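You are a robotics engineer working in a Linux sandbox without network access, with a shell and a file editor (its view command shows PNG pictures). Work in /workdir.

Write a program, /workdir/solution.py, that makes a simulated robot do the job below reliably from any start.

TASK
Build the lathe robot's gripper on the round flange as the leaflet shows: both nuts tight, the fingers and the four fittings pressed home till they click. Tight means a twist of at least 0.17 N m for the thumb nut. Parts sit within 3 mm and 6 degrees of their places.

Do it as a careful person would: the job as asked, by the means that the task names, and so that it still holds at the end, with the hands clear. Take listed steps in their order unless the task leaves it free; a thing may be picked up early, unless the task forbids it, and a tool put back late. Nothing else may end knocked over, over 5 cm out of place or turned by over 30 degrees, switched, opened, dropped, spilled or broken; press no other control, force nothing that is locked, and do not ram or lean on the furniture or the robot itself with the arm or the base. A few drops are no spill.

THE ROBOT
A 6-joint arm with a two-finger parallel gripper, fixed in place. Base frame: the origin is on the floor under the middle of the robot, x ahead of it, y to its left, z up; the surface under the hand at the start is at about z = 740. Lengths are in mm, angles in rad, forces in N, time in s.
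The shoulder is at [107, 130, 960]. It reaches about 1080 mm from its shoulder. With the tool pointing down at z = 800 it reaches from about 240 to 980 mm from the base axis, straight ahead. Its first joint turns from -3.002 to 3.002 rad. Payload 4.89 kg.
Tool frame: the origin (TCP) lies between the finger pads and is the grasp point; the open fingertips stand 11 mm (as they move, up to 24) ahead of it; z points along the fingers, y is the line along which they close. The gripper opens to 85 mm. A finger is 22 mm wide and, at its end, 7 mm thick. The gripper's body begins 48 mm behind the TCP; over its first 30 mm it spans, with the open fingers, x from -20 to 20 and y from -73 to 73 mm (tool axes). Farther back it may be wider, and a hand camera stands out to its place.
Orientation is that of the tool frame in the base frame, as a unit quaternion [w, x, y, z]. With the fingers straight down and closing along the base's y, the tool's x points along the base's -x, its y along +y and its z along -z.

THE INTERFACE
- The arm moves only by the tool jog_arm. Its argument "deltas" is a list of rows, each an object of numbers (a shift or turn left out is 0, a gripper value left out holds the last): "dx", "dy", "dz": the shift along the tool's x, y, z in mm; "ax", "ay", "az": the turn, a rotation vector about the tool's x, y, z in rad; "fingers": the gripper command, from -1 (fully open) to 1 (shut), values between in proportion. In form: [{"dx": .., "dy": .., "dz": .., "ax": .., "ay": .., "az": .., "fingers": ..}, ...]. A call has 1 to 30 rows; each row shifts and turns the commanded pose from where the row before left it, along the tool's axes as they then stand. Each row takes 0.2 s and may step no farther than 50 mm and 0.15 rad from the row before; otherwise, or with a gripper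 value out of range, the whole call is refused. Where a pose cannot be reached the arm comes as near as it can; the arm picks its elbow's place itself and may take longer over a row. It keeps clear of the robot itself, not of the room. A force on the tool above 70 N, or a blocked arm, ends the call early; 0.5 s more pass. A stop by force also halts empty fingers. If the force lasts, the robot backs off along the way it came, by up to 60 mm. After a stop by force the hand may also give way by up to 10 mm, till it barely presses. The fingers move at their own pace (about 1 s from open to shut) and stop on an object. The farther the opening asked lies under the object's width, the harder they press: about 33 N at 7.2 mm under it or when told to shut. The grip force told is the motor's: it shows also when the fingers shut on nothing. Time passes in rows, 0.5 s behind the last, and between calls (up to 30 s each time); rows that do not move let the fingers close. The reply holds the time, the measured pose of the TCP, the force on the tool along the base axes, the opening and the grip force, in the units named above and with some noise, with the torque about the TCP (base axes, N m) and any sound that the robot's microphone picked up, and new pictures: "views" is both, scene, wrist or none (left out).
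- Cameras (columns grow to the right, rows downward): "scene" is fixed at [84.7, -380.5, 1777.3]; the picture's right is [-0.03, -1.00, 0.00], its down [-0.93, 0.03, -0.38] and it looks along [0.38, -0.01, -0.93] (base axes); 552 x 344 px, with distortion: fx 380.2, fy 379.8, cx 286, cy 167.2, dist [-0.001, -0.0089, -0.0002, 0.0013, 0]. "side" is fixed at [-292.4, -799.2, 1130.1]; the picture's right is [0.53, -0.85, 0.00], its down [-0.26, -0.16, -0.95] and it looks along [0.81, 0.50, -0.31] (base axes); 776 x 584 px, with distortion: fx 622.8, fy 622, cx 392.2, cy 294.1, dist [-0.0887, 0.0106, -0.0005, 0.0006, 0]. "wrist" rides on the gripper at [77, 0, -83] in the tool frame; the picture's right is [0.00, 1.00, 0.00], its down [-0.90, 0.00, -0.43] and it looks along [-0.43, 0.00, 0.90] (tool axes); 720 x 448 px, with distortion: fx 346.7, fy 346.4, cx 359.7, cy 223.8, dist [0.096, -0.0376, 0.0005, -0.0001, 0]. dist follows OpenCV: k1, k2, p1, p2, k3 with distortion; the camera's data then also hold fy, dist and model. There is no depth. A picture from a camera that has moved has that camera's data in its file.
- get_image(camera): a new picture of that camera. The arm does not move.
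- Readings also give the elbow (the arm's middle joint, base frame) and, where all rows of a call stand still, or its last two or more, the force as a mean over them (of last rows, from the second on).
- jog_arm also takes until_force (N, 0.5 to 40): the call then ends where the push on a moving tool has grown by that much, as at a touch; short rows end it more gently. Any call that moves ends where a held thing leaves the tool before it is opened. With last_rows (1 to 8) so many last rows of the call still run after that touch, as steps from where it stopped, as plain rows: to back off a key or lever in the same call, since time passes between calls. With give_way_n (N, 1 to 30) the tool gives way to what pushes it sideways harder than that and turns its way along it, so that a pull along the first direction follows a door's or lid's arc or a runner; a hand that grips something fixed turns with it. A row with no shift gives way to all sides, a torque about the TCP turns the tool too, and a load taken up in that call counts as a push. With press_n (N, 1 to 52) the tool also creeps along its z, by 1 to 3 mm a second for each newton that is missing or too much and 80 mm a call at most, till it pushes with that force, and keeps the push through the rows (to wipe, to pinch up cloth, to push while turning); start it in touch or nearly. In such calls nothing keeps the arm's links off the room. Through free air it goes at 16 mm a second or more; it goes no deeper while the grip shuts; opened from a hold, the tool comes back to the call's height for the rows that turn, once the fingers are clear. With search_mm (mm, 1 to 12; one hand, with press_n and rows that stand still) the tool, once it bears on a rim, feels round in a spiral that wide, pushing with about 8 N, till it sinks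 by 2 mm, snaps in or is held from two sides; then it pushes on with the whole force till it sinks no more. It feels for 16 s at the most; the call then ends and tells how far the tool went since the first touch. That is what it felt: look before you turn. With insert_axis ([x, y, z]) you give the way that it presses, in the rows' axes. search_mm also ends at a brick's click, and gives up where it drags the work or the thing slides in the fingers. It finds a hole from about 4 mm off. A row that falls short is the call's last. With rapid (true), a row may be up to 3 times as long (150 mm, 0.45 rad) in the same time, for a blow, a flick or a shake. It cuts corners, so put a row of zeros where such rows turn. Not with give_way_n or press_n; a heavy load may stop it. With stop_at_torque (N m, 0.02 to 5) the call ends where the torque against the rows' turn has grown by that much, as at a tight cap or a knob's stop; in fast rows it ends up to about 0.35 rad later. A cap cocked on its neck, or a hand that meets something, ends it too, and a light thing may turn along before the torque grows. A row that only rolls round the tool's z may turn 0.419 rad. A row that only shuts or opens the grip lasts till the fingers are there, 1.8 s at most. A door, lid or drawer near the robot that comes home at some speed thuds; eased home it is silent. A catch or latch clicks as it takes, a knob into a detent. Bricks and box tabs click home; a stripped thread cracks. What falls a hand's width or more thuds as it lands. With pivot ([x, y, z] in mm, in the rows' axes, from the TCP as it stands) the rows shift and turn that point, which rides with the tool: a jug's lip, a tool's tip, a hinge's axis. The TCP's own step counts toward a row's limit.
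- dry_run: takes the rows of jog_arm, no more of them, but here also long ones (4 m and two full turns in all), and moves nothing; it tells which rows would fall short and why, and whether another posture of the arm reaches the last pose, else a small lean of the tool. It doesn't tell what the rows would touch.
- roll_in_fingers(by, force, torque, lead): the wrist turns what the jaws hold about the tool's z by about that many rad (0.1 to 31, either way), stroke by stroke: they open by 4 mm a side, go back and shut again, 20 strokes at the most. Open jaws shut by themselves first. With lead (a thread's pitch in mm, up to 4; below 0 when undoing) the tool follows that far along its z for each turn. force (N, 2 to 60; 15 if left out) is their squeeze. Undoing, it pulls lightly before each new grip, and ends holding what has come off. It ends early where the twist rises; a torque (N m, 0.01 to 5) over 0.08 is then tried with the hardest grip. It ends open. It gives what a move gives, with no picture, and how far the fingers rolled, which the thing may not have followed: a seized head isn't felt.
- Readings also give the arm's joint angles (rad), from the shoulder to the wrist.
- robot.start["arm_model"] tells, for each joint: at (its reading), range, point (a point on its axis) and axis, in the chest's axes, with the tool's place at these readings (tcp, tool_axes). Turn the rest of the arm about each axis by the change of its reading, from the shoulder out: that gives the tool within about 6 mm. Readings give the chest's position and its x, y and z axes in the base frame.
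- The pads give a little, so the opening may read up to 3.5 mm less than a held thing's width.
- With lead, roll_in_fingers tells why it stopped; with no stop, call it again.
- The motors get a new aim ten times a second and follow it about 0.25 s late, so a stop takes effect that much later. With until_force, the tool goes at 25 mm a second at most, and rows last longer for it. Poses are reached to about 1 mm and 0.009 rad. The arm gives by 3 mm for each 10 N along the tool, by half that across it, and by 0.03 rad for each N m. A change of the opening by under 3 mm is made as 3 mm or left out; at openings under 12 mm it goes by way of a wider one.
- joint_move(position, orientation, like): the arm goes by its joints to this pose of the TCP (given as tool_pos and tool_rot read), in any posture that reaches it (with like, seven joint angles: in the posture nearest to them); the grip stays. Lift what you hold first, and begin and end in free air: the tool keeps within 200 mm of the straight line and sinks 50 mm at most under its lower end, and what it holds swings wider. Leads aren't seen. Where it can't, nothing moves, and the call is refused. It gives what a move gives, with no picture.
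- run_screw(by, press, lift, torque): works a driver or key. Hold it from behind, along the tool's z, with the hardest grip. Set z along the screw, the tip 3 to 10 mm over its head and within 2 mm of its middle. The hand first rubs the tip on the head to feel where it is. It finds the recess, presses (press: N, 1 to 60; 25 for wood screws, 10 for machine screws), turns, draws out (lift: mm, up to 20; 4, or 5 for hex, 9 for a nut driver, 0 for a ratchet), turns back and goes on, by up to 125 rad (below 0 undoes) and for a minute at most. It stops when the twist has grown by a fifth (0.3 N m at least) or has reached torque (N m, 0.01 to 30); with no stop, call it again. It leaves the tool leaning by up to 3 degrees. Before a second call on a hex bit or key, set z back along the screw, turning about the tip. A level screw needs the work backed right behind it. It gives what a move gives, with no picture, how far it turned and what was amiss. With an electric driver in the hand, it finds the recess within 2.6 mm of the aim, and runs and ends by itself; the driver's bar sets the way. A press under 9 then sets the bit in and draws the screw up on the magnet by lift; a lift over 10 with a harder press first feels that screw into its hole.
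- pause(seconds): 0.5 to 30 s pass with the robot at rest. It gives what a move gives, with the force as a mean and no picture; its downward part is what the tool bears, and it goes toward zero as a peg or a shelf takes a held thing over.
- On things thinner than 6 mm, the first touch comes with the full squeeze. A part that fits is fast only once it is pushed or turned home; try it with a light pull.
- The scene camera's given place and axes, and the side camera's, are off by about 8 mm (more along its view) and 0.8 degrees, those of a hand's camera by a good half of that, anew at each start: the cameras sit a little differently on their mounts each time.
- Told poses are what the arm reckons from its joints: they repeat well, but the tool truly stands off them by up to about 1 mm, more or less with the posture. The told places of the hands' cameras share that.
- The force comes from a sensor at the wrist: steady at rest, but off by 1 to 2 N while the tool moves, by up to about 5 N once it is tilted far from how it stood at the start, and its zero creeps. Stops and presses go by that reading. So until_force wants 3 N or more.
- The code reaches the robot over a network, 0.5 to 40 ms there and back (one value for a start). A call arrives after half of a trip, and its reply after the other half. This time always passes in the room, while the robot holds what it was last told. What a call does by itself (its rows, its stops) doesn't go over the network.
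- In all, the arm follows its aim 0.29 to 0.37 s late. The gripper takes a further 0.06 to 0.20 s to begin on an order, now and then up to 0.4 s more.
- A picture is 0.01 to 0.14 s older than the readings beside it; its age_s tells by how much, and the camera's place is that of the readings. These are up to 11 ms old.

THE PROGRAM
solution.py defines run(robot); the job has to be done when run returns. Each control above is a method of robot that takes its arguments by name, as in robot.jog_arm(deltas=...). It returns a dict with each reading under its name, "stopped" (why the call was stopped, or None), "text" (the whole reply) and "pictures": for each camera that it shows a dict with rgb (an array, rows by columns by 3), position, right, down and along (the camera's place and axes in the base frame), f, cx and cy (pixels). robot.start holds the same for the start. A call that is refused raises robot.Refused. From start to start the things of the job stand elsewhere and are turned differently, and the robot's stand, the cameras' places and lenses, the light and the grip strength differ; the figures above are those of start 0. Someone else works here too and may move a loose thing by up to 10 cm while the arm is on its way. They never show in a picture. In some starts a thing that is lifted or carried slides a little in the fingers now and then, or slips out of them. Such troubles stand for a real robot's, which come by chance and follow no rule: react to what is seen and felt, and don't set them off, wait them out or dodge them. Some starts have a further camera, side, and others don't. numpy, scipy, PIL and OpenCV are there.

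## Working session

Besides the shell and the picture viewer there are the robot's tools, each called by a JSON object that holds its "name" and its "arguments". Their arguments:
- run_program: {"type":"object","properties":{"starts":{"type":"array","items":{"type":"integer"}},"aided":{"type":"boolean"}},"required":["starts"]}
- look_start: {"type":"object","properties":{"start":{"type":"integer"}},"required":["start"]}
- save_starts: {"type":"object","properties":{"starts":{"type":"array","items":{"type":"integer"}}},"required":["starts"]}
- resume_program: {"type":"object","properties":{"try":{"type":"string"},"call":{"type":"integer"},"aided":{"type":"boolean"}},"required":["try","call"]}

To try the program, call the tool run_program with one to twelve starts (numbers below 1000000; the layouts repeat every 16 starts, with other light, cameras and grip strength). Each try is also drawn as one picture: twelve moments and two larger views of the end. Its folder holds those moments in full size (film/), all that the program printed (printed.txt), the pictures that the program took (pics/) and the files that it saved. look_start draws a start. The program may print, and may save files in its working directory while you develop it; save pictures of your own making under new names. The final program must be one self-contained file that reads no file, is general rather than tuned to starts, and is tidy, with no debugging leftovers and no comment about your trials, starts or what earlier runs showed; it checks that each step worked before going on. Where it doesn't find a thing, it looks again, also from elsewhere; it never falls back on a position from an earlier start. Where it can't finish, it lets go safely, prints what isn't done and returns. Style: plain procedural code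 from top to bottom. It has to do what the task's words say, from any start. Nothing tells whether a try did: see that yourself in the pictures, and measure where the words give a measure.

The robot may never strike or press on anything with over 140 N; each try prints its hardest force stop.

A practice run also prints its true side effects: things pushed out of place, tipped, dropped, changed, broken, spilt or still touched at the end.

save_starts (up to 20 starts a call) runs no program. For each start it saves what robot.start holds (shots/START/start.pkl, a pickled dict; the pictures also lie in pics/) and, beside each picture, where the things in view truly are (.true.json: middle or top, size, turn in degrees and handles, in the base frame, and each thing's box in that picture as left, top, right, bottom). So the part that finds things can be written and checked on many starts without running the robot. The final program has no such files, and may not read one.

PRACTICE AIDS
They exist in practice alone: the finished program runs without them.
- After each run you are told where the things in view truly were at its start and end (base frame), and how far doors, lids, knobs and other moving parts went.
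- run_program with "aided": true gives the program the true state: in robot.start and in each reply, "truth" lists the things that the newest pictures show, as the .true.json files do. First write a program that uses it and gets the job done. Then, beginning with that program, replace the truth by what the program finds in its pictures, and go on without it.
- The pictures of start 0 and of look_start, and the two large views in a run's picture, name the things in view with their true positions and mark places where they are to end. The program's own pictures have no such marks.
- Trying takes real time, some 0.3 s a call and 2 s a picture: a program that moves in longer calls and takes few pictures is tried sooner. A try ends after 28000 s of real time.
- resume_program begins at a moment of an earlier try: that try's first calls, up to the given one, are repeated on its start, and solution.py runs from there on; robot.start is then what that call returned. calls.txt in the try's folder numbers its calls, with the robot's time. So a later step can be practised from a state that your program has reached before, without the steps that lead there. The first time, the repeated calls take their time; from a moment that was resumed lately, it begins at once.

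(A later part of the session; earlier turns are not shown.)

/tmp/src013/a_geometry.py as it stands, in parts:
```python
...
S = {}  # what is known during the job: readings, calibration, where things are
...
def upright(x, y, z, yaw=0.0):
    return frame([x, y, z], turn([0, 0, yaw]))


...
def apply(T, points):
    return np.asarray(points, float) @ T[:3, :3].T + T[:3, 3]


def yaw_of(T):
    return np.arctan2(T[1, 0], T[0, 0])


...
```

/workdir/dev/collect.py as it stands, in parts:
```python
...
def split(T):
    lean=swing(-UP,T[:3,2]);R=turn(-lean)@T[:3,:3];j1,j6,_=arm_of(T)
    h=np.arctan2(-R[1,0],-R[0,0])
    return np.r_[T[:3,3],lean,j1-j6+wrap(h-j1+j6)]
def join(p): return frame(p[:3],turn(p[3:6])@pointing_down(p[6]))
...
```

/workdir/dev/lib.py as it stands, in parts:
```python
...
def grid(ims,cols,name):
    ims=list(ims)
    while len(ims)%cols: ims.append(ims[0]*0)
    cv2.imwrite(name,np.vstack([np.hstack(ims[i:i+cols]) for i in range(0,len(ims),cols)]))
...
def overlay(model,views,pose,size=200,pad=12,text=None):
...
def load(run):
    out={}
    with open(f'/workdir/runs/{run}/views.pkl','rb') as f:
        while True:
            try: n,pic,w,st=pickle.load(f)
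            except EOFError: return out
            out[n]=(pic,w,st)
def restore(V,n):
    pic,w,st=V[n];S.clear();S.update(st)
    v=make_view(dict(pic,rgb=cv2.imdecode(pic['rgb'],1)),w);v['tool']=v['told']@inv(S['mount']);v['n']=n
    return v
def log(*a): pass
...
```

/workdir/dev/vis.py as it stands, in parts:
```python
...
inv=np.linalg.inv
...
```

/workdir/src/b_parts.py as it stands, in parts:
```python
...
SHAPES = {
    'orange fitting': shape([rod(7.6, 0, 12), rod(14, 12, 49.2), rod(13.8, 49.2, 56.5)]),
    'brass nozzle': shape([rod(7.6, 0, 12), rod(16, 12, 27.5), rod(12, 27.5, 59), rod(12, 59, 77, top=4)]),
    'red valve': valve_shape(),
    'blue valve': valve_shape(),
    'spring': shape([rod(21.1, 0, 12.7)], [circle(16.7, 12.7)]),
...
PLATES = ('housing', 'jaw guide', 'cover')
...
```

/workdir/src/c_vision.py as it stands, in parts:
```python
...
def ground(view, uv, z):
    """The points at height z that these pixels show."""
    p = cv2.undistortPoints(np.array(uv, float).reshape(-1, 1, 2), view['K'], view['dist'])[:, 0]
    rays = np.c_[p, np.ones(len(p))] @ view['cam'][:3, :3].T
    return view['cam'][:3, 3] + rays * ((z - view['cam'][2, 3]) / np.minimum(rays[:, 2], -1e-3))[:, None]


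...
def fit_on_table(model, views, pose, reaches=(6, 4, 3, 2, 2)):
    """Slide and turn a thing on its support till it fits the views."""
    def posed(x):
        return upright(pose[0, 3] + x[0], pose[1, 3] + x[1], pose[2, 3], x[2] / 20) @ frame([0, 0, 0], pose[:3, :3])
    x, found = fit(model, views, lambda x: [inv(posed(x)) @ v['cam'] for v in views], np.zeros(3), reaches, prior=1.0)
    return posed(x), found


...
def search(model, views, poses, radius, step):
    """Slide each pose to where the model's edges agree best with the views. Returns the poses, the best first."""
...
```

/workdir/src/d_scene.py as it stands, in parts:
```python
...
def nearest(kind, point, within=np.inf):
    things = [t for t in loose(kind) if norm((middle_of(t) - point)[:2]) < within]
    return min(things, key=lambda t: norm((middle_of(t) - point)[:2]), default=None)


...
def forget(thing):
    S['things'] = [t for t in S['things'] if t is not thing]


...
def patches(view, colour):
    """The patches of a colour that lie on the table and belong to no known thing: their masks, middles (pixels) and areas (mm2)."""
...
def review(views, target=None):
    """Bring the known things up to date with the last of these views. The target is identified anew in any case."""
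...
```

```bash
cd /workdir && cat src/g_pick.py
```

```text
# ---------------------------------------------------------------- choosing a grip

# How a standing part is taken for its seat: the grip's middle along its x, the fingertips' height over its foot, its width there.
GRIPS = {'orange fitting': (0, 27, 14), 'brass nozzle': (0, 30, 12), 'red valve': (0, 24, 16), 'blue valve': (0, 24, 16),
         'spring': (0, 3, 21.5), 'housing': (0, 10, 56), 'piston': (0, 19, 10), 'jaw guide': (0, 6, 56), 'wedge': (0, 9, 24),
         'jaw': (2.3, 21, 16), 'cover': (0, 1.8, 56), 'nut': (0, 21, 22), 'finger': (0, 8, 28), 'pad': (-3.5, 10, 26)}

# Where a part can be pinched to stand it up or to move it: x and z of the point, the axis of the pinch, and the width there.
PINCHES = {'orange fitting': [(0, 34, 1, 14)], 'brass nozzle': [(0, 44, 1, 12)], 'red valve': [(0, 30, 1, 16)],
           'blue valve': [(0, 30, 1, 16)], 'spring': [(0, 6.5, 1, 21.5)], 'piston': [(0, 26, 1, 10), (0, 5, 1, 35.6)],
           'wedge': [(0, 8, 1, 24), (0, 3, 0, 24)], 'jaw': [(2.3, 30, 1, 16), (2.3, 30, 0, 14), (1, 9, 1, 24)],
           'nut': [(0, 26, 1, 22)], 'finger': [(2, 12, 1, 28), (8, 36, 1, 28), (0, 11, 0, 24)], 'pad': [(2, 16, 1, 26), (0, 16, 0, 18.3)],
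           **{kind: [(x, 0.65 * SHAPES[kind]['top'], 1, 56) for x in (0, -35, 35)] for kind in PLATES}}
HOOKS = {'housing': (0, 8), 'jaw guide': (0, 6), 'cover': (24, 4.5)}  # a hole to drag a plate by: its x, and how deep to go


def turns(kind):
    """The turns about its own axis that leave a part looking the same."""
    count = PARTS[kind][2] or 24
    return [upright(0, 0, 0, yaw) for yaw in np.arange(count) * 2 * np.pi / count]


def make_grip(kind, tool, width):
    """A grip: the tool's pose in the part's frame, the part's width, the opening to come with, and how far the fingers reach over it."""
    local = apply(inv(tool), SHAPES[kind]['cloud'])
    reach = fingertip(width) - local[abs(local[:, 0]) < 16, 2].min(initial=fingertip(width))
    return dict(tool=tool, width=width, opening=width + 9 if width else 0, reach=reach)


def grip_room(pose, grip, points):
    """The room that the hand has at a part in this pose and on its way there; none where the arm does not reach."""
    T = pose @ grip['tool']
    if not (reachable(T) and reachable(backed(T, grip['reach'] + 5))):
        return -99
    return min(room(backed(T, d), grip['opening'], points) for d in np.linspace(0, grip['reach'] + 25, 3))


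def strain(T):
    """How awkward a pose is for the wrist."""
    away = outward(T[:3, 3])
    return abs(posture(T)[1]) / 3 + 4 * max(0, -T[:2, 2] @ [np.cos(away), np.sin(away)])


def best_seating(kind, seat, grip):
    """Of the turns in which a part may sit, the one that suits the hand best: the room that it leaves, and the part's pose."""
    points = obstacles()
    poses = [seat @ t for t in turns(kind)]
    rooms = [grip_room(raised(pose, DROP.get(kind, 0)), grip, points) for pose in poses]
    return max(zip(rooms, poses), key=lambda r: min(r[0], 8) - 3 * strain(r[1] @ grip['tool']))


def plan_pick(thing, seat):
    """The grip from above with which a part can go straight to its seat, or None."""
    kind, points = thing['kind'], obstacles(thing)
    x, height, width = GRIPS[kind]
    plans = []
    for heading in (0, np.pi) if PARTS[kind][2] else np.arange(24) * np.pi / 12:
        grip = make_grip(kind, frame([x, 0, height + fingertip(width)], pointing_down(heading)), width)
        gap = grip_room(thing['pose'], grip, points)
        if abs(thing['pose'][2, 2] - 1) < 0.01 and gap > 2 and (not PARTS[kind][2] or best_seating(kind, seat, grip)[0] > 0):
            plans.append((min(gap, 12) - 3 * strain(thing['pose'] @ grip['tool']), grip))
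    return max(plans, key=lambda p: p[0])[1] if plans else None


def holds(thing):
    """All grips, upright or slanting, that take a part as it lies and clear the table; the surest come first."""
    kind, found = thing['kind'], []
    for x, z, axis, width in PINCHES[kind]:
        for pose in [thing['pose'] @ t for t in turns(kind)[:1 if PARTS[kind][2] else 12]]:
            across = np.arctan2(pose[1, axis], pose[0, axis]) + np.pi / 2
            for heading in (across, across + np.pi) if abs(pose[2, axis]) < 0.05 else ():
                for tilt in np.radians((0, 12, -12, 24, -24, 35, -35, 45, -45, 55, -55)):
                    for aside, depth in ((0, 9), (0, 5), (0, 2), (6, 5), (-6, 5), (7, 2), (-7, 2)):
                        T = frame(apply(pose, [x, 0, z]), pointing_down(heading) @ turn([0, tilt, 0]))
                        T = T @ frame([aside, 0, depth - fingertip(width)])
                        if lowest(T, width) > 1.3 and reachable(T):
                            cost = abs(tilt) + abs(aside) / 20 - depth / 15 + strain(T) / 2 + abs(x) / 50
                            found.append((cost, inv(thing['pose']) @ T, width))
    return [make_grip(kind, tool, width) for _, tool, width in sorted(found, key=lambda f: f[0])]


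def free_spots(thing):
    """A few places on the table that are well within reach and have room all round; the best come first."""
    spots, points = S['spots'], obstacles(thing)
    spots = spots[abs(norm((spots - S['shoulder'])[:, :2], axis=1) - 600) < 190]
    merit = np.minimum(KDTree(points[:, :2]).query(spots[:, :2])[0], 130) - 0.06 * norm(spots - middle_of(thing), axis=1)
    chosen = []
    for spot in spots[np.argsort(-merit)]:
        if len(chosen) < 4 and all(norm(spot - other) > 70 for other in chosen):
            chosen.append(spot)
    return chosen


def plan_shift(thing):
    """A grip and a new place for a part: standing if that can be done in one go, else as near to standing as it gets."""
    kind, pose, points = thing['kind'], thing['pose'], obstacles(thing)
    grips, spots, own = holds(thing), free_spots(thing), cloud_of(kind, pose)
    ends = [resting(kind, plane, pose[:3, :3]) for plane in resting_faces(kind)]

    def erect(T):
        return round(abs(T[2, 2]) if kind in EITHER_WAY_UP else T[2, 2])

    for end in sorted([e for e in ends if erect(e) >= erect(pose)], key=lambda e: (-erect(e), -np.trace(e[:3, :3] @ pose[:3, :3].T))):
        for grip in grips:
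            T = frame(spots[0]) @ end @ grip['tool']
            if abs(T[2, 1]) > 0.1 or T[2, 2] > -0.5 or lowest(T, grip['width']) < -3:
                continue
            if room(pose @ grip['tool'], grip['width'] + 1.5, own) < 0 or grip_room(pose, grip, points) < 2:
                continue
            for spot in spots:
                goals = [upright(*spot, yaw) @ end for yaw in np.arange(24) * np.pi / 12]
                for goal in sorted(goals, key=lambda g: strain(g @ grip['tool']) + g[:3, 2] @ (spot - S['shoulder']) / 600):
                    if grip_room(goal, grip, points) > 10 and part_room(kind, goal, points) > 25:
                        return grip, goal
    return None


def plan_drag(thing):
    """For a plate that cannot be gripped: a hold with a corner of the shut fingertips in its hole, and a shift to free table."""
    kind, pose, points, plans = thing['kind'], thing['pose'], obstacles(thing), []
    x, depth = HOOKS[kind]
    hooks = [pose @ frame([side * x, 0, SHAPES[kind]['top'] - depth], pointing_down(heading))
             @ frame([-depth / np.tan(2 * tilt), 0, 0], turn([0, tilt, 0])) @ frame([11 * np.sign(tilt), 0, -fingertip(0)])
             for tilt in np.radians((-22, 22, -28, 28, -34, 34, -42, 42)) for heading in np.arange(4) * np.pi / 2 for side in (-1, 1)]
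    for T in [T for T in hooks if reachable(raised(T, 30)) and reachable(T) and room(T, 0, points) > 8][:3]:
        least = min(part_room(kind, pose, points) - 1, 20)
        for heading in np.arange(24) * np.pi / 12:
            for length in (30, 60, 90, 120):
                shift = frame([length * np.cos(heading), length * np.sin(heading), 0])
                gap, end = part_room(kind, shift @ pose, points), (shift @ pose)[:3, 3]
                if gap < least or not reachable(shift @ T) or room(shift @ T, 0, points) < 8 or inside_table(end) < 80:
                    break
                plans.append((min(gap, 40) - max(0, norm((end - S['shoulder'])[:2]) - 860) - 10 * strain(T) - length / 20,
                              make_grip(kind, inv(pose) @ T, 0), shift))
    return max(plans, key=lambda p: p[0])[1:] if plans else None


# ---------------------------------------------------------------- picking up and setting down

def reach_for(thing, grip, views):
    """Look at a part once more from just over it, then slide the fingers in. Returns the part, or None if it is not as it was."""
    kind = thing['kind']
    open_to(grip['opening'])
    travel(drawn_in(backed(thing['pose'] @ grip['tool'], grip['reach'] + 25)))
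    view = photo()
    pose, found = fit_on_table(SHAPES[kind], [view], thing['pose'], (5, 3, 2, 2))
    review(views + [view], thing)
    thing = nearest(kind, middle_of(thing), 5)
    show('last', kind, [view], pose, found, ranks())  #DEV
    if thing and found > max(0.35, fit_on_table(SHAPES[kind], [view], thing['pose'], (3, 2))[1] - 0.06):
        thing['pose'] = pose
        if slide_in(pose @ grip['tool'], grip):
            return thing
    log('NOT AS IT WAS', kind)  #DEV
    return None


def slide_in(T, grip):
    """Bring the fingers to their place at a part. Returns whether they got there without meeting anything."""
    settle(backed(T, grip['reach'] + 4))
    if move(T, until_force=7):
        move(drawn_in(backed(T, grip['reach'] + 25)))
        return False
    settle(T)
    return True


def draw_out(held):
    """A part that lies partly under the flange's rim is drawn out before it is lifted."""
    points = apply(inv(S['flange']), cloud_of(held['kind'], held['source']))
    inmost = points[norm(points[:, :2], axis=1).argmin()]
    under = FLANGE_RADIUS + 3 - norm(inmost[:2])
    if under > 0 and inmost[2] < -10:
        way = frame(S['flange'][:3, :2] @ inmost[:2] * under / norm(inmost[:2]))
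        log('DRAW OUT', under)  #DEV
        move(raised(way @ S['aim'], 1.5), until_force=10)
        held['source'] = way @ held['source']


def grasp(thing, grip):
    """Shut the fingers, lift and look. Returns whether the part sits well in the hand; if not, it is left where it was."""
    open_to(0)
    S['opening'] = S['reply']['grip_width']
    if abs(S['opening'] - grip['width']) > 4:
        log('BAD WIDTH', S['opening'])  #DEV
        let_go(grip)
        return False
    forget(thing)
    miss = inv(tool_pose()) @ thing['pose'] @ grip['tool']
    squared = frame([miss[0, 3], np.median(S['off centre'] or [0]), miss[2, 3]], turn([0, turn_of(miss[:3, :3])[1], 0]))
    held = S['held'] = dict(kind=thing['kind'], pose=squared @ inv(grip['tool']), grip=grip, source=thing['pose'])
    draw_out(held)
    move(drawn_in(raised(S['aim'], 30)))
    if not follow_held(photo()) or norm(apply(held['pose'] @ grip['tool'], [0, 0, 15]) - [0, 0, 15]) > 6:
        log('PUT BACK')  #DEV
        set_down(held['source'])
    return S['held'] is not None


def let_go(grip):
    S['held'] = None
    if norm(S['reply']['wrist_force']) > 4:
        move(tool_pose())
    open_to(grip['opening'])
    move(drawn_in(backed(S['aim'], grip['reach'] + 20)))


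def follow_held(view):
    """Bring the held part's pose up to date: it may have slid down or swung between the pads. Returns whether it was seen."""
    held, tool, pads = S['held'], view['tool'], frame([0, 0, fingertip(S['opening']) - 6])
    model = SHAPES[held['kind']]

    def slid(pose, x):
        return frame(-x[0] * UP) @ tool @ pads @ nudge([0, x[1], 0, 0, x[2], 0]) @ inv(tool @ pads) @ pose

    before = tool @ held['pose']
    guesses = [slid(before, (drop, 0, arc)) for drop in np.arange(-4, held['grip']['reach'], 2) for arc in range(-24, 25, 3)]
    results = []
    for start in [before] + search(model, [view], guesses, 0, 1)[:4]:
        x, found = fit(model, [view], lambda x: [inv(slid(start, x)) @ view['cam']], np.zeros(3), (4, 3, 2, 2), 3.0)
        pose = inv(tool) @ slid(start, x)
        change = inv(pads) @ pose @ inv(held['pose']) @ pads
        size = max(norm(change[[0, 2], 3]) / 2.5, norm(turn_of(change[:3, :3])) / 0.05)
        length = seen_edges(model, view, inv(tool @ pose) @ view['cam'])[3].sum()
        results.append(((found - CHANCE) * length * np.interp(size, [0.5, 1.8], [1.55, 1]), found, size, pose))
    _, found, size, pose = max(results, key=lambda r: r[0])
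    change = inv(pads) @ pose @ inv(held['pose']) @ pads  #DEV
    show('hand', held['kind'], [view], tool @ pose, found, change[:3, 3].round(1), round(np.degrees(turn_of(change[:3, :3])[1]), 1))  #DEV
    if found > 0.5:
        S['off centre'].append((pose @ held['grip']['tool'])[1, 3])
    if found > 0.33 and size > 1:
        held['pose'] = pose
    held['pose'] = frame([0, np.median(S['off centre'] or [0]) - (held['pose'] @ held['grip']['tool'])[1, 3], 0]) @ held['pose']
    return found > 0.33


def set_down(goal):
    """Stand the held part on the table, by touch."""
    held = S['held']
    travel(drawn_in(raised(goal @ inv(held['pose']), 25)))
    follow_held(photo())
    T = goal @ inv(held['pose'])
    T = raised(T, max(-1.5, 1 - lowest(T, held['grip']['width'])))
    if not settle(raised(T, 7), until_force=4):
        jog([raised(T, h) for h in np.linspace(6, 0, 7)], until_force=3)
    log('set down at', (inv(goal) @ tool_pose() @ held['pose'])[:3, 3], np.degrees(turn_of((inv(goal) @ tool_pose() @ held['pose'])[:3, :3])))  #DEV
    let_go(held['grip'])
    S['things'].append(dict(kind=held['kind'], pose=goal, mark=1.0))


def shift(thing, views):
    """Move a part to where it is easier to take, standing it up if it lies. Returns whether there was a way to try."""
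    plan = plan_shift(thing)
    if plan:
        grip, goal = plan
        log('SHIFT', thing['kind'], grip['width'], (inv(S['flange']) @ goal)[:3, 3], goal[2, 2], np.degrees(np.arccos(-0.9999 * np.array([(p @ grip['tool'])[2, 2] for p in (thing['pose'], goal)]))))  #DEV
        thing = reach_for(thing, grip, views)
        if thing and grasp(thing, grip):
            set_down(goal)
        return True
    plan = thing['kind'] in PLATES and plan_drag(thing)
    if plan:
        grip, way = plan
        log('DRAG', thing['kind'], way[:3, 3])  #DEV
        thing = reach_for(thing, grip, views)
        if thing:
            move(way @ S['aim'], until_force=25)
            thing['pose'] = tool_pose() @ inv(grip['tool'])
            move(raised(tool_pose(), 30))
    return bool(plan)


def clear_round(thing):
    """Move the nearest loose neighbour of a part out of the way. Returns whether there was one to move."""
    spot = middle_of(thing)
    for other in sorted(loose(), key=lambda t: norm(middle_of(t) - spot)):
        if other is not thing and norm(middle_of(other) - spot) < 140 and plan_shift(other):
            views = inspect(other)
            other = nearest(other['kind'], middle_of(other), 30)
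            return other is None or shift(other, views)
    return False


def fetch(kind, seat):
    """Get a part of this kind into the hand, held so that it can go to its seat."""
    for _ in range(12):
        thing, views = locate(kind, seat[:3, 3])
        grip = plan_pick(thing, seat)
        if grip:
            thing = reach_for(thing, grip, views)
            if thing and grasp(thing, grip):
                return
        elif not shift(thing, views) and not clear_round(thing):
            break
    raise Trouble('the %s could not be picked up' % kind)
```

```bash
cd /workdir && cat src/h_build.py; cat dev/hooks.py dev/build.py dev/ev.sh
```

```text
# ---------------------------------------------------------------- putting in place

# The steps in the leaflet's order: the part, its seat on the flange (x, y, z, turn), and how far above it the way in begins.
STEPS = [(kind, (x, y, -12.5, 0), 12.5) for kind, (x, y) in PORTS.items()] + [
    ('spring', (0, 0, 0, 0), 6), ('housing', (0, 0, 0, 0), 76), ('piston', (0, 0, 14, 0), 16), ('jaw guide', (0, 0, 30, 0), 46),
    ('wedge', (0, 0, 36, 0), 18), ('jaw', (21, 0, 36, 0), 18), ('jaw', (-21, 0, 36, np.pi), 18), ('cover', (0, 0, 54, 0), 24),
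    ('nut', (52, 0, 62, 0), 14), ('nut', (-52, 0, 62, 0), 14), ('finger', (23.4, 0, 63, 0), 15), ('finger', (-23.4, 0, 63, np.pi), 15),
    ('pad', (17.6, 0, 83, 0), 28), ('pad', (-17.6, 0, 83, np.pi), 28)]
DROP = {'wedge': 9.5}  # the fingers do not fit into the guide, so the wedge slides the last of its way
DOWN = {'wedge': 11, 'nut': 8, 'finger': 5}  # how high over its seat a part may stop and yet be in; 2.5 for the others
SUNK = {'piston': 12, 'wedge': 15, 'jaw': 16.5, **dict.fromkeys(PORTS, 12.6)}  # how much of a seated part is out of sight
CARRIERS = {'finger': ('jaw', 27), 'pad': ('finger', 15)}  # what a part goes on where that has play, and how much of it is hidden
CLICKING = (*PORTS, 'finger')
TWIST = 0.25  # N m


def built():
    return [t for t in S['things'] if t.get('built')]


def foot_over(seat):
    return (tool_pose() @ S['held']['pose'])[2, 3] - seat[2, 3]


def press(force, **options):
    jog([S['aim']] * 10, press_n=force, insert_axis=list(map(float, -S['aim'][2, :3])), **options)


def upper_part(kind, height):
    """A part's shape without the edges under this height."""
    return dict(SHAPES[kind], edges=SHAPES[kind]['edges'][SHAPES[kind]['edges'][:, 2] >= height])


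def drift(model, view, pose):
    """How far a thing on the table stands off its pose, as the view shows it."""
    x, found = fit(model, [view], lambda x: [inv(frame([*x, 0]) @ pose) @ view['cam']], np.zeros(2), (6, 4, 3, 2, 2), 3.0)
    log('  # drift', x, found)  #DEV
    return frame([*x, 0]) if found > 0.3 and norm(x) < 3.5 else np.eye(4)


def line_up(seat, depth):
    """Hold the part over its seat and look at both. Returns the seat as seen from there, or None if the grip is no good."""
    held = S['held']
    kind = held['kind']
    travel(raised(seat @ inv(held['pose']), depth + 25))
    view = photo()
    if not follow_held(view) or grip_room(raised(seat, DROP.get(kind, 0)), dict(held['grip'], tool=inv(held['pose'])), obstacles()) < -1.5:
        return None
    view['clear'][outline(view, kind, view['tool'] @ held['pose'], 3)] = 0
    if kind in CARRIERS:
        carrier = min([t for t in built() if t['kind'] == CARRIERS[kind][0]], key=lambda t: norm(t['pose'][:2, 3] - seat[:2, 3]))
        return drift(upper_part(*CARRIERS[kind]), view, carrier['pose']) @ seat
    for thing in built():
        view['clear'][outline(view, thing['kind'], thing['pose'], 3)] = 0
    return drift(SHAPES['flange'], view, S['flange']) @ seat


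def lower(kind, seat, depth, width):
    """Lower the held part into its seat, feeling round where it catches. Returns whether it went in."""
    T, down = seat @ inv(S['held']['pose']), DOWN.get(kind, 2.5)
    settle(raised(T, depth + 3), until_force=6)
    for again in (False, True):
        if again:
            move(raised(T, foot_over(seat) + 1), until_force=15)
        move(raised(T, DROP.get(kind, -1.5)), until_force=6)
        log('foot', foot_over(seat), (inv(seat) @ tool_pose() @ S['held']['pose'])[:2, 3])  #DEV
        if foot_over(seat) > down:
            press(10, search_mm=width)
            log('searched', foot_over(seat), (inv(seat) @ tool_pose() @ S['held']['pose'])[:2, 3])  #DEV
        if foot_over(seat) < down + (3.5 if kind == 'nut' else 1.2):
            return True
    return False


def click_home(clicks):
    """Press the held part till it clicks; where nothing is heard, a light pull tells whether it is fast."""
    for force in (28, 40):
        press(force)
        if S['clicks'] > clicks:
            return True
    move(tool_pose())
    fast = move(raised(S['aim'], 6), until_force=4)
    log('NO CLICK; fast', fast)  #DEV
    if fast:
        press(28)
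    return bool(fast)


def roll(angle, **options):
    S['held'] = None
    reply = heard(S['robot'].roll_in_fingers(by=angle, force=15, lead=float(np.sign(angle)), **options))
    S['aim'], S['opening'] = tool_pose(), reply['grip_width']
    return reply['stopped'] or ''


def tighten(seat, grip):
    """Run a nut down its stud till it takes the twist. Returns whether it did."""
    T = raised(seat @ grip['tool'], min(foot_over(seat), 6) if S['held'] else 0)
    if norm(swing(T[:3, 2], S['aim'][:3, 2])) > 0.03 or tool_pose()[2, 3] - T[2, 3] > 3:
        S['held'] = None
        open_to(grip['opening'])
        settle(T)
    return any('rose to the torque' in roll(31, torque=TWIST) for _ in range(6))


def put(kind, seat, depth):
    """Bring the held part home and let go of it. Returns whether it went in; if not, it is put back."""
    held = S['held']
    for width in (3, 4, 6):
        seen, clicks = line_up(seat, depth), S['clicks']
        if seen is None:
            break
        if lower(kind, seen, depth, width) and (kind not in CLICKING or click_home(clicks)):
            tight = kind != 'nut' or tighten(seen, held['grip'])
            let_go(held['grip'])
            if not tight:
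                raise Trouble('a nut did not become tight')
            return True
        log('RETRY', kind)  #DEV
        move(raised(tool_pose(), max(5, depth + 10 - foot_over(seat))))
    log('PUT BACK', kind)  #DEV
    set_down(held['source'])
    return False


def part_over(kind, seat):
    """The pose of the part that is seen in or over a seat, or None. A second view is taken unless it is plainly home."""
    model, views = upper_part(kind, SUNK.get(kind, 0)), [photo()]
    for second in (False, True):
        if second:
            views.append(look_at(apply(seat, [0, 0, model['top']]), yaw_of(S['flange']) + np.pi / 2, 60, 170))
        results = []
        for start, bonus in ((seat, 0.12), (search(model, views, [raised(seat, h) for h in range(80)], 1, 1)[0], 0)):
            x, found = fit(model, views, lambda x: [inv(frame(x) @ start) @ v['cam'] for v in views], np.zeros(3), (4, 3, 2, 2), 20.0)
            results.append((found + bonus, frame(x) @ start))
        found, pose = max(results, key=lambda r: r[0])
        show('done', kind, views, pose, found, (pose - seat)[2, 3].round(1))  #DEV
        if found > 0.44 and (second or (pose - seat)[2, 3] < 3):
            return pose
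    return None


def build_in(kind, seat, depth):
    """One step of the leaflet: fetch a part, bring it home, and see that it is there."""
    for _ in range(8):
        fastened = False
        try:
            if not S['held']:
                fetch(kind, seat)
            grip = S['held']['grip']
            seat = best_seating(kind, seat, grip)[1]
            if not put(kind, seat, depth):
                continue
            fastened = True
        except Slipped:
            held, spot = S['held'], (tool_pose() @ S['held']['pose'])[:3, 3]
            log('SLIPPED', held['kind'], apply(inv(S['flange']), spot), (inv(S['flange']) @ held['source'])[:3, 3])  #DEV
            grip = held['grip']
            let_go(grip)
            look_round(held['kind'], np.r_[spot[:2], S['table']])
            log_things()  #DEV
            if not missing(kind) or norm((spot - seat[:3, 3])[:2]) > 15:
                continue
        pose = seat if fastened and kind in CLICKING else part_over(kind, seat)
        if pose is None:
            look_round(kind, seat[:3, 3])
        elif (pose - seat)[2, 3] < 3.5 and (fastened or kind not in (*CLICKING, 'nut')):
            S['things'].append(dict(kind=kind, pose=seat, fixed=True, built=True, grip=grip))
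            return
        else:
            log('TAKE AGAIN', kind)  #DEV
            take_out(dict(kind=kind, pose=pose), grip, fastened)
    raise Trouble('the %s is not in its place' % kind)


def return_to(thing, grip):
    """Bring the open fingers round a part on the flange. Returns whether they got there."""
    open_to(grip['opening'])
    travel(backed(thing['pose'] @ grip['tool'], grip['reach'] + 20))
    return slide_in(thing['pose'] @ grip['tool'], grip)


def take_out(thing, grip, fastened):
    """Take a part again that stands too high over its seat; a nut is undone first."""
    if return_to(thing, grip):
        if fastened and thing['kind'] == 'nut':
            roll(-19)
            thing['pose'] = tool_pose() @ inv(grip['tool'])
        grasp(thing, grip)


def try_nut(nut):
    """Tightening the second nut may have eased the first."""
    if not (return_to(nut, nut['grip']) and tighten(nut['pose'], nut['grip'])):
        raise Trouble('a nut did not become tight')
    let_go(nut['grip'])


def stand_clear():
    """Put down what is in the hand, where it came from, and take the hand away from the work."""
    try:
        if S['held']:
            set_down(S['held']['source'])
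    except Slipped:
        S['held'] = None
    if 'spots' in S:
        look_over(0, 0, elevation=65, distance=400)


def run(robot):
    chest = np.array(robot.start['chest position'], float)
    S.update({'robot': robot, 'reply': robot.start, 'table': 740.0, 'correction': np.eye(4), 'held': None, 'things': [], 'clicks': 0,
              'off centre': [], 'opening': robot.start['grip_width'], 'shoulder': chest + robot.start['arm_model']['point'][0]})
    S['aim'] = tool_pose()
    S['mount'] = inv(S['aim']) @ make_view(robot.start['pictures']['wrist'])['told']
    try:
        get_bearings()
        for kind, place, depth in STEPS:
            log('STEP', kind)  #DEV
            build_in(kind, S['flange'] @ upright(*place), depth)
            if [t['kind'] for t in built()[-2:]] == ['nut', 'nut']:
                try_nut(built()[-2])
        print('The gripper is built.')
    except (Trouble, robot.Refused) as trouble:
        log('TROUBLE', trouble)  #DEV
        print('Not done: %s. Still to fit: %s.' % (trouble, ', '.join(step[0] for step in STEPS[len(built()):])))
    except Exception:  #DEV
        import traceback; log(traceback.format_exc()); print('CRASH')  #DEV
    try:
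        stand_clear()
    except (Trouble, robot.Refused) as trouble:
        print('The hand could not be taken clear: %s.' % trouble)
    finish_log()  #DEV


import pickle, time, re
np.set_printoptions(suppress=True, precision=2, linewidth=200, legacy='1.25')
LOG = dict(lines=[], tiles=[], n=0, views=[], t0=time.time())
def log(*a):
    LOG['lines'].append(' '.join(str(round(float(x), 2)) if isinstance(x, (float, np.floating)) else str(x) for x in a))
    with open('log.txt', 'a') as f: f.write(LOG['lines'][-1] + '\n')
def extra(reply):
    known = ('t:', 'tool_pos', 'tool_rot', 'wrist_force', 'torque', 'grip_width', 'grip_force', 'joint angles', 'elbow', 'chest', 'mean force', 'stopped', 'picture', 'wrist', 'scene', 'joints allow')
    return ' | '.join(l for l in reply['text'].split('\n') if l.strip() and not l.strip().lower().startswith(known))[:400]
def log_things():
    for t in S['things']:
        R = inv(S['flange']) @ t['pose']
        log('thing', t['kind'], R[:3, 3].round(1), round(np.degrees(yaw_of(R))), R[2, 2].round(1), t.get('mark', 0.0))
def keep(view):
    LOG['n'] += 1
    view['n'] = LOG['n']
    log('photo', LOG['n'])
    pic = dict(view['picture']); pic['rgb'] = cv2.imencode('.png', pic['rgb'])[1]
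    state = {k: S[k] for k in ('table', 'correction', 'mount', 'flange', 'white', 'held', 'opening', 'shoulder', 'aim', 'spots', 'edges', 'off centre') if k in S}
    state['things'] = [{k: v for k, v in t.items() if k != 'view'} for t in S['things']]
    if state.get('held'): state['held'] = {k: v for k, v in state['held'].items() if k != 'view'}
    with open('views.pkl', 'ab') as f: pickle.dump((LOG['n'], pic, view['width'], state), f)
def show(tag, kind, views, pose, found, *more):
    R = inv(S['flange']) @ pose
    log('  #', tag, kind, views[-1].get('n'), R[:3, 3].round(2), round(np.degrees(yaw_of(R)), 1), 'found', float(found), *more)
    size = 190
    for view in views:
        _, uv, n, _ = seen_edges(SHAPES[kind], view, inv(pose) @ view['cam'])
        if len(uv) < 5: continue
        c = (uv.min(0) + uv.max(0)) / 2; half = (uv.max(0) - uv.min(0)).max() / 2 + 16
        k = size / (2 * half)
        M = np.array([[-k, 0, size / 2 + k * c[0]], [0, -k, size / 2 + k * c[1]]])
        im = cv2.warpAffine(view['rgb'][:, :, ::-1].astype(np.uint8), M, (size, size), flags=cv2.INTER_CUBIC)
        for p in (uv @ M[:, :2].T + M[:, 2])[::2]: cv2.circle(im, (int(p[0] * 16), int(p[1] * 16)), 8, (255, 0, 255), -1, cv2.LINE_AA, 4)
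        cv2.putText(im, '%s %s %s %.2f' % (view.get('n'), tag, kind[:6], found), (2, 12), 0, 0.4, (0, 255, 255), 1)
        LOG['tiles'].append(im)
def finish_log():
    log('END', S['reply']['t'], 'real', round(time.time() - LOG['t0']))
    T = LOG['tiles']
    for i in range(0, len(T), 60):
        ims = T[i:i + 60]
        while len(ims) % 10: ims.append(ims[0] * 0)
        cv2.imwrite('sheet%d.jpg' % (i // 60), np.vstack([np.hstack(ims[j:j + 10]) for j in range(0, len(ims), 10)]))
def ranks():
    r = S.pop('ranks', [[]])
    return [' '.join('%s/%.1f/%d:%.2f' % (t['kind'][:6], t['pose'][2, 2], np.degrees(yaw_of(t['pose'])), t['mark']) for t in x) for x in r[-3:]]
import glob,sys
t=''.join(open(f).read() for f in sorted(glob.glob('/workdir/src/[a-z]_*.py')))
if 'final' in sys.argv:
    t=''.join(l for l in t.splitlines(True) if not l.rstrip().endswith('#DEV'))
else:
    t+=open('/workdir/dev/hooks.py').read()
compile(t,'solution.py','exec')
open('/workdir/solution.py','w').write(t)
print(len(t.splitlines()),'lines')
#!/bin/bash
# events of a run batch: ev.sh 014
for d in /workdir/runs/$1_start*; do echo "== $(basename $d)"; grep "SLIPPED\|GONE\|SHIFT\|DRAG\|RETRY\|NOT AS\|TAKE AGAIN\|NO CLICK\|BAD WIDTH\|END\|TROUBLE\|PUT BACK\|ON THE WAY\|DROP\|Error" $d/log.txt | tr -s ' ' | cut -c1-110 | uniq -c | sed 's/^ *1 //; s/^ *//' | paste -sd';'; done
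```

```bash
cd /workdir && grep -n "jaw guide" runs/014_start43/log.txt | cut -c1-260 | head -30; cat dev/lib.py dev/t11.py dev/pics.py
```

```text
43:thing jaw guide [-229.2   73.1  -36. ] 142 1.0 0.75
289:STEP jaw guide
297:  # first jaw guide 48 [-223.32   68.61  -36.  ] 141.5 found 0.41 ['jaw gu/1.0/6:0.41 jaw gu/-1.0/-173:0.34 jaw gu/0.0/7:0.00', 'jaw/1.0/-135:0.16 jaw/-0.2/130:0.10 jaw/-1.0/133:0.10', 'jaw/-1.0/13:-0.01 jaw/0.2/-77:-0.01 jaw/1.0/102:-0.02']
302:  # last jaw guide 49 [-223.09   68.99  -36.  ] 141.5 found 0.39 ['jaw gu/1.0/6:0.56 jaw gu/-1.0/-173:0.23 jaw gu/0.0/6:-0.06', 'jaw/1.0/-135:0.16 jaw/-0.2/130:0.10 jaw/-1.0/133:0.10', 'jaw/-1.0/13:-0.01 jaw/0.2/-77:-0.01 jaw/1.0/102:-0.02']
303:NOT AS IT WAS jaw guide
307:  # first jaw guide 50 [-228.98   73.28  -36.  ] 141.6 found 0.61 ['jaw gu/1.0/6:0.61 jaw gu/-1.0/-173:0.24 jaw gu/0.0/-174:-0.00', 'jaw/1.0/-135:0.12 jaw/-1.0/134:0.10 jaw/0.2/-130:0.08']
312:  # last jaw guide 51 [-229.04   73.71  -36.  ] 141.5 found 0.69 ['jaw gu/1.0/6:0.36 jaw gu/-1.0/-173:0.27 jaw gu/0.0/6:0.01', 'jaw/1.0/-135:0.12 jaw/-1.0/134:0.10 jaw/0.2/-130:0.08']
313:NOT AS IT WAS jaw guide
320:  # first jaw guide 52 [-228.92   72.7   -36.  ] 141.5 found 0.78 ['jaw gu/1.0/6:0.29 jaw gu/-1.0/-173:0.28 jaw gu/0.0/-174:0.02', 'jaw/-1.0/134:0.22 jaw/1.0/134:0.18 jaw/0.0/-46:0.16', 'jaw gu/1.0/6:0.78']
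325:  # last jaw guide 54 [-229.05   73.76  -36.  ] 141.5 found 0.68 ['jaw gu/1.0/6:0.36 jaw gu/-1.0/-173:0.25 jaw gu/0.0/6:-0.00', 'jaw/-1.0/134:0.22 jaw/1.0/134:0.18 jaw/0.0/-46:0.16']
326:NOT AS IT WAS jaw guide
333:  # first jaw guide 55 [-228.7    72.58  -36.  ] 141.5 found 0.79 ['jaw gu/1.0/6:0.31 jaw gu/-1.0/-173:0.28 jaw gu/0.0/-174:-0.01', 'jaw/-1.0/134:0.24 jaw/1.0/134:0.21 finger/1.0/-44:0.20', 'jaw gu/1.0/6:0.79']
338:  # last jaw guide 57 [-229.01   73.41  -36.  ] 141.5 found 0.75 ['jaw gu/1.0/6:0.60 jaw gu/-1.0/-173:0.46 jaw gu/0.0/6:0.01', 'jaw/-1.0/134:0.24 jaw/1.0/134:0.21 finger/1.0/-44:0.20']
346:  # hand jaw guide 58 [-228.83   74.08   -4.7 ] 141.4 found 0.62 [-0.   0.  -0.9] 0.5
350:  # hand jaw guide 59 [  0.61   0.21 101.94] -0.3 found 0.59 [ 0.   0.  -0.9] 0.4
362:  # done jaw guide 60 [ 0.34 -0.91 31.11] 0.0 found 0.53 1.1
521:thing jaw guide [-0.  0. 30.] 0 1.0 0.0
699:thing jaw guide [-0.  0. 30.] 0 1.0 0.0
777:thing jaw guide [-0.  0. 30.] 0 1.0 0.0
952:thing jaw guide [-0.  0. 30.] 0 1.0 0.0
import pickle,glob,sys,json,os,time
exec(''.join(open(f).read() for f in sorted(glob.glob('/workdir/src/[a-z]_*.py'))))
np.set_printoptions(suppress=True,linewidth=200,precision=2)
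def data(s):
    return pickle.load(open(f'/workdir/runs/00{6 if s<8 else 7}_start{s}/data.pkl','rb'))
def truth(s):
    out={}
    for f in glob.glob(f'/workdir/shots/{s}/pics/*.true.json'):
        j=json.load(open(f))
        for t in (j if isinstance(j,list) else j.get('things',j)):
            out[(t['name'],tuple(t.get('middle',t.get('top'))))]=t
    return list(out.values())
def grid(ims,cols,name):
    ims=list(ims)
    while len(ims)%cols: ims.append(ims[0]*0)
    cv2.imwrite(name,np.vstack([np.hstack(ims[i:i+cols]) for i in range(0,len(ims),cols)]))
def truth(s):
    out={}
    for f in glob.glob(f'/workdir/shots/{s}/pics/*.true.json'):
        for t in json.load(open(f))['things']: out[(t['name'],tuple(t['centre']))]=t
    return list(out.values())
def overlay(model,views,pose,size=200,pad=12,text=None):
    out=[]
    for view in views:
        _,uv,n,_=seen_edges(model,view,inv(pose)@view['cam'])
        if len(uv)<5: continue
        c=(uv.min(0)+uv.max(0))/2; half=(uv.max(0)-uv.min(0)).max()/2+pad
        k=size/(2*half)
        M=np.array([[-k,0,size/2+k*c[0]],[0,-k,size/2+k*c[1]]])
        im=cv2.warpAffine(view['rgb'][:,:,::-1].astype(np.uint8),M,(size,size),flags=cv2.INTER_CUBIC)
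        for p in uv@M[:,:2].T+M[:,2]: cv2.circle(im,(int(p[0]*16),int(p[1]*16)),10,(255,0,255),-1,cv2.LINE_AA,4)
        if text: cv2.putText(im,text,(2,12),0,0.4,(0,255,255),1)
        out.append(im)
    return out
def setup(s):
    d=data(s);F,C,M=pickle.load(open('/workdir/dev/cals.pkl','rb'))[s]
    S.clear();S.update(table=F[2,3]-36,correction=C,mount=M,flange=F)
    return [make_view(v[1],v[3]) for v in d['views']]
def setup(s):
    d=data(s);F,C,M=pickle.load(open('/workdir/dev/cals.pkl','rb'))[s]
    S.clear();S.update(table=F[2,3]-36,correction=C,mount=M,flange=F,things=[])
    V=[make_view(v[1],v[3]) for v in d['views']]
    S['white']=np.mean([np.median(chroma(sample(v['rgb'],project(v,v['cam'],apply(F,circle(60,0)))[None]))[0],0) for v in V[:8]],0)
    return V
def load(run):
    out={}
    with open(f'/workdir/runs/{run}/views.pkl','rb') as f:
        while True:
            try: n,pic,w,st=pickle.load(f)
            except EOFError: return out
            out[n]=(pic,w,st)
def restore(V,n):
    pic,w,st=V[n];S.clear();S.update(st)
    v=make_view(dict(pic,rgb=cv2.imdecode(pic['rgb'],1)),w);v['tool']=v['told']@inv(S['mount']);v['n']=n
    return v
def log(*a): pass
def show(*a): pass
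def bgr(v): return np.ascontiguousarray(v['picture']['rgb'][::-1,::-1,::-1])
def ranks(): return ''
from lib import *
np.set_printoptions(legacy="1.25")
NM={'coil spring':'spring','cylinder housing':'housing','brass wedge':'wedge','cover plate':'cover','sliding jaw':'jaw','grip pad':'pad','gripper finger':'finger','thumb nut':'nut','red air valve':'red valve'}
def world(s):
    S.clear();S.update(pickle.load(open(f'state{s}.pkl','rb')));S.update(shoulder=np.array([60,0,960.]),held=None,opening=30)
    T=[(NM.get(t['name'],t['name']),t) for t in truth(s)]
    S['things']=[t for t in S['things'] if t['kind'] not in [k for k,_ in T] or t['kind'] in PORTS]
    S['things']+=[dict(kind=k,pose=upright(*t['centre'][:2],S['table'],np.radians(t['yaw'])),mark=1) for k,t in T if k not in PORTS]
def desc(T): return f"tilt {np.degrees(np.arccos(min(1,-T[2,2]))):.0f} last {posture(T)[1]:.1f} stretch {posture(T)[2]:.0f}"
if __name__=='__main__':
  for s in map(int,sys.argv[1:]):
    world(s);F=S['flange']
    for kind,place,depth in STEPS:
        seat=F@upright(*place);th=nearest(kind,seat[:3,3])
        if th is None: print(s,kind,'absent');continue
        t=time.time();g=plan_pick(th,seat)
        if g is None:
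            p=plan_shift(th);where=(inv(F)@th['pose'])[:2,3].round(),round(norm((th['pose'][:3,3]-S['shoulder'])[:2]))
            if p: print(s,kind,*where,'shift',desc(th['pose']@p[0]['tool']),'w',p[0]['width'],'room',round(grip_room(th['pose'],p[0],obstacles(th)),1),'->',(inv(F)@p[1])[:2,3].round(),desc(p[1]@p[0]['tool']),'then',plan_pick(dict(kind=kind,pose=p[1]),seat) is not None or 'self',round(time.time()-t,1),'s')
            else:
                r=plan_drag(th) if kind in PLATES else None;print(s,kind,*where,'NO SHIFT; drag',r and (desc(th['pose']@r[0]['tool']),r[1][:3,3]),round(time.time()-t,1),'s')
        forget(th);S['things'].append(dict(kind=kind,pose=seat,fixed=True,built=True))
from lib import *
ims=[]
for a in sys.argv[1:]:
    run,ns=a.split(':');V=load(run)
    for n in map(int,ns.split(',')):
        n=n if n>0 else max(V)+1+n
        im=bgr(restore(V,n));cv2.putText(im,f'{run} {n}',(4,440),0,0.6,(0,255,255),1)
        ims.append(cv2.resize(im,None,fx=0.8,fy=0.8,interpolation=cv2.INTER_AREA))
grid(ims,min(3,len(ims)),'/workdir/dev/o.png')
```

```bash
cd /workdir/dev && export OMP_NUM_THREADS=1 OPENBLAS_NUM_THREADS=1 && python pics.py 014_start43:48,49,52
```

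```text
(no output)
```

View /workdir/dev/o.png

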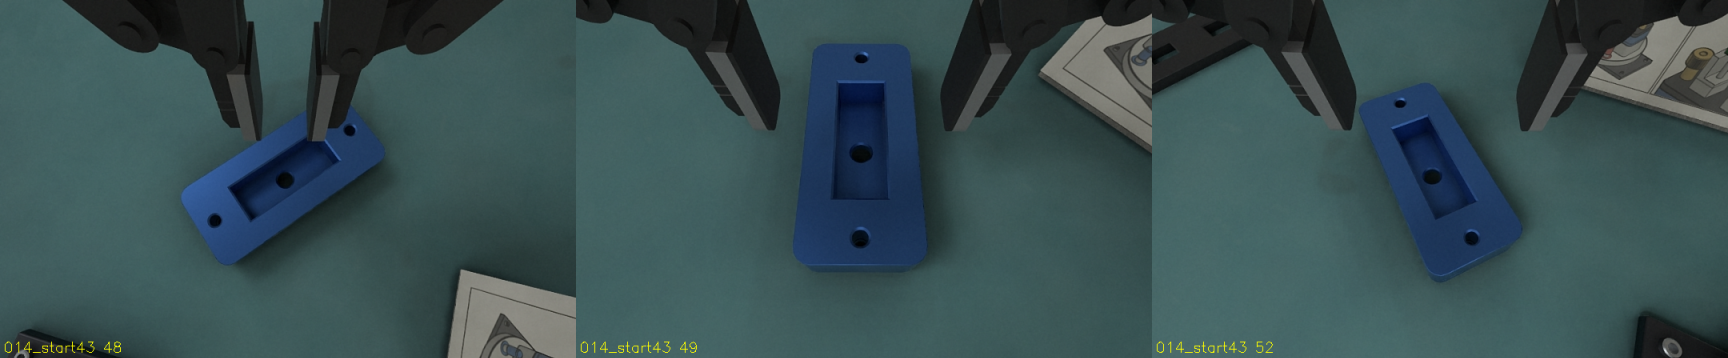

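```bash
cd /workdir/dev && export OMP_NUM_THREADS=1 OPENBLAS_NUM_THREADS=1 && cat > t19.py <<'E'
# replay 'first' looks at plates: mark of the re-identification vs. local fit of the final pose
from lib import *
import re
np.set_printoptions(legacy="1.25")
kinds=sys.argv[2].split(',') if len(sys.argv)>2 else PLATES
tot=[]
for d in sorted(glob.glob(f'/workdir/runs/{sys.argv[1]}*')):
    run=os.path.basename(d);V=load(run);out=[]
    for l in open(d+'/log.txt'):
        m=re.match(r'\s+# first (.*?) (\d+) \[(.*?)\] (\S+) found (\S+)',l)
        if m and m[1] in kinds:
            n=int(m[2]);v=restore(V,n);p=apply(S['flange'],list(map(float,m[3].split())))
            th=nearest(m[1],p,30)
            if th is None: continue
            t=time.time();review([v],th);new=nearest(None,p,30)
            out.append(f"{n}:{m[1][:5]} {m[5]}>{new['mark']:.2f}{'' if new['kind']==m[1] else '!'+new['kind']}" if new else f'{n}:none');tot.append((new['mark'] if new else 0,time.time()-t))
    print(run,' '.join(out))
print(np.mean(tot,0),np.sort(np.array(tot)[:,0])[:8])
E
python t19.py 014
```

```text
014_start36 42:housi 0.84>0.84 45:housi 0.77>0.77 49:housi 0.84>0.84 59:jaw g 0.66>0.66 84:cover 0.7>0.70 88:cover 0.71>0.71 92:cover 0.71>0.71
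014_start39 41:housi 0.69>0.69 43:housi 0.79>0.79 53:jaw g 0.74>0.74 77:cover 0.65>0.65
014_start40 37:housi 0.87>0.87 47:jaw g 0.68>0.68 71:cover 0.76>0.76
014_start41 37:housi 0.85>0.85 47:jaw g 0.68>0.68
014_start43 37:housi 0.84>0.84 48:jaw g 0.41>0.41 50:jaw g 0.61>0.61 52:none 55:none 80:cover 0.82>0.82 84:cover 0.78>0.78
014_start44 41:housi 0.81>0.81 51:jaw g 0.7>0.70 73:cover 0.75>0.75
014_start45 37:housi 0.83>0.83 41:housi 0.78>0.78 57:jaw g 0.67>0.67 78:cover 0.57>0.57
014_start46 37:housi 0.81>0.81 58:jaw g 0.67>0.67 83:cover 0.77>0.77
[0.69 0.8 ] [0.   0.   0.41 0.57 0.61 0.65 0.66 0.67]
```

```bash
cd /workdir/dev && export OMP_NUM_THREADS=1 OPENBLAS_NUM_THREADS=1 && cat > t20.py <<'E'
from lib import *
V=load('014_start43');ims=[]
for n in (48,52,55):
    v=restore(V,n);th=nearest('jaw guide',apply(S['flange'],[-229,73,0]));forget(th)
    for mask,middle,area in patches(v,'blue'):
        if area<2000: continue
        spot=ground(v,middle,S['table']+15.6)[0]
        tries=[upright(*spot[:2],S['table'],y) for y in np.linspace(0,np.pi,30,endpoint=False)]
        print(n,'area',area,'spot',apply(inv(S['flange']),spot))
        for p in search(SHAPES['jaw guide'],[v],tries,36,3)[:3]:
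            q,f=fit_on_table(SHAPES['jaw guide'],[v],p,(6,4,3,2))
            print('  ',(inv(S['flange'])@p)[:2,3],np.degrees(yaw_of(p)).round(),'->',(inv(S['flange'])@q)[:2,3],round(f,2))
            ims+=overlay(SHAPES['jaw guide'],[v],q,300,text=f'{n} {f:.2f}')
grid(ims,3,'o.png')
E
python t20.py
```

```text
48 area 6803.543283834397 spot [-223.38   69.28  -20.4 ]
   [-223.38   69.28] 6.0 -> [-223.32   68.61] 0.43
   [-229.76   75.63] 12.0 -> [-229.12   73.68] 0.45
   [-227.63   73.51] 0.0 -> [-229.33   73.43] 0.65
52 area 6816.249821462163 spot [-222.92   68.42  -20.4 ]
   [-229.3    74.76] 6.0 -> [-229.5    73.63] 0.56
   [-229.3    74.76] 12.0 -> [-229.49   73.82] 0.46
   [-229.3    74.76] 0.0 -> [-229.54   73.66] 0.52
55 area 6794.6076695015 spot [-222.17   68.66  -20.4 ]
   [-228.55   75.01] 6.0 -> [-228.79   73.88] 0.55
   [-230.66   72.88] 12.0 -> [-228.88   73.78] 0.53
   [-228.55   75.01] 0.0 -> [-228.86   73.88] 0.5
```

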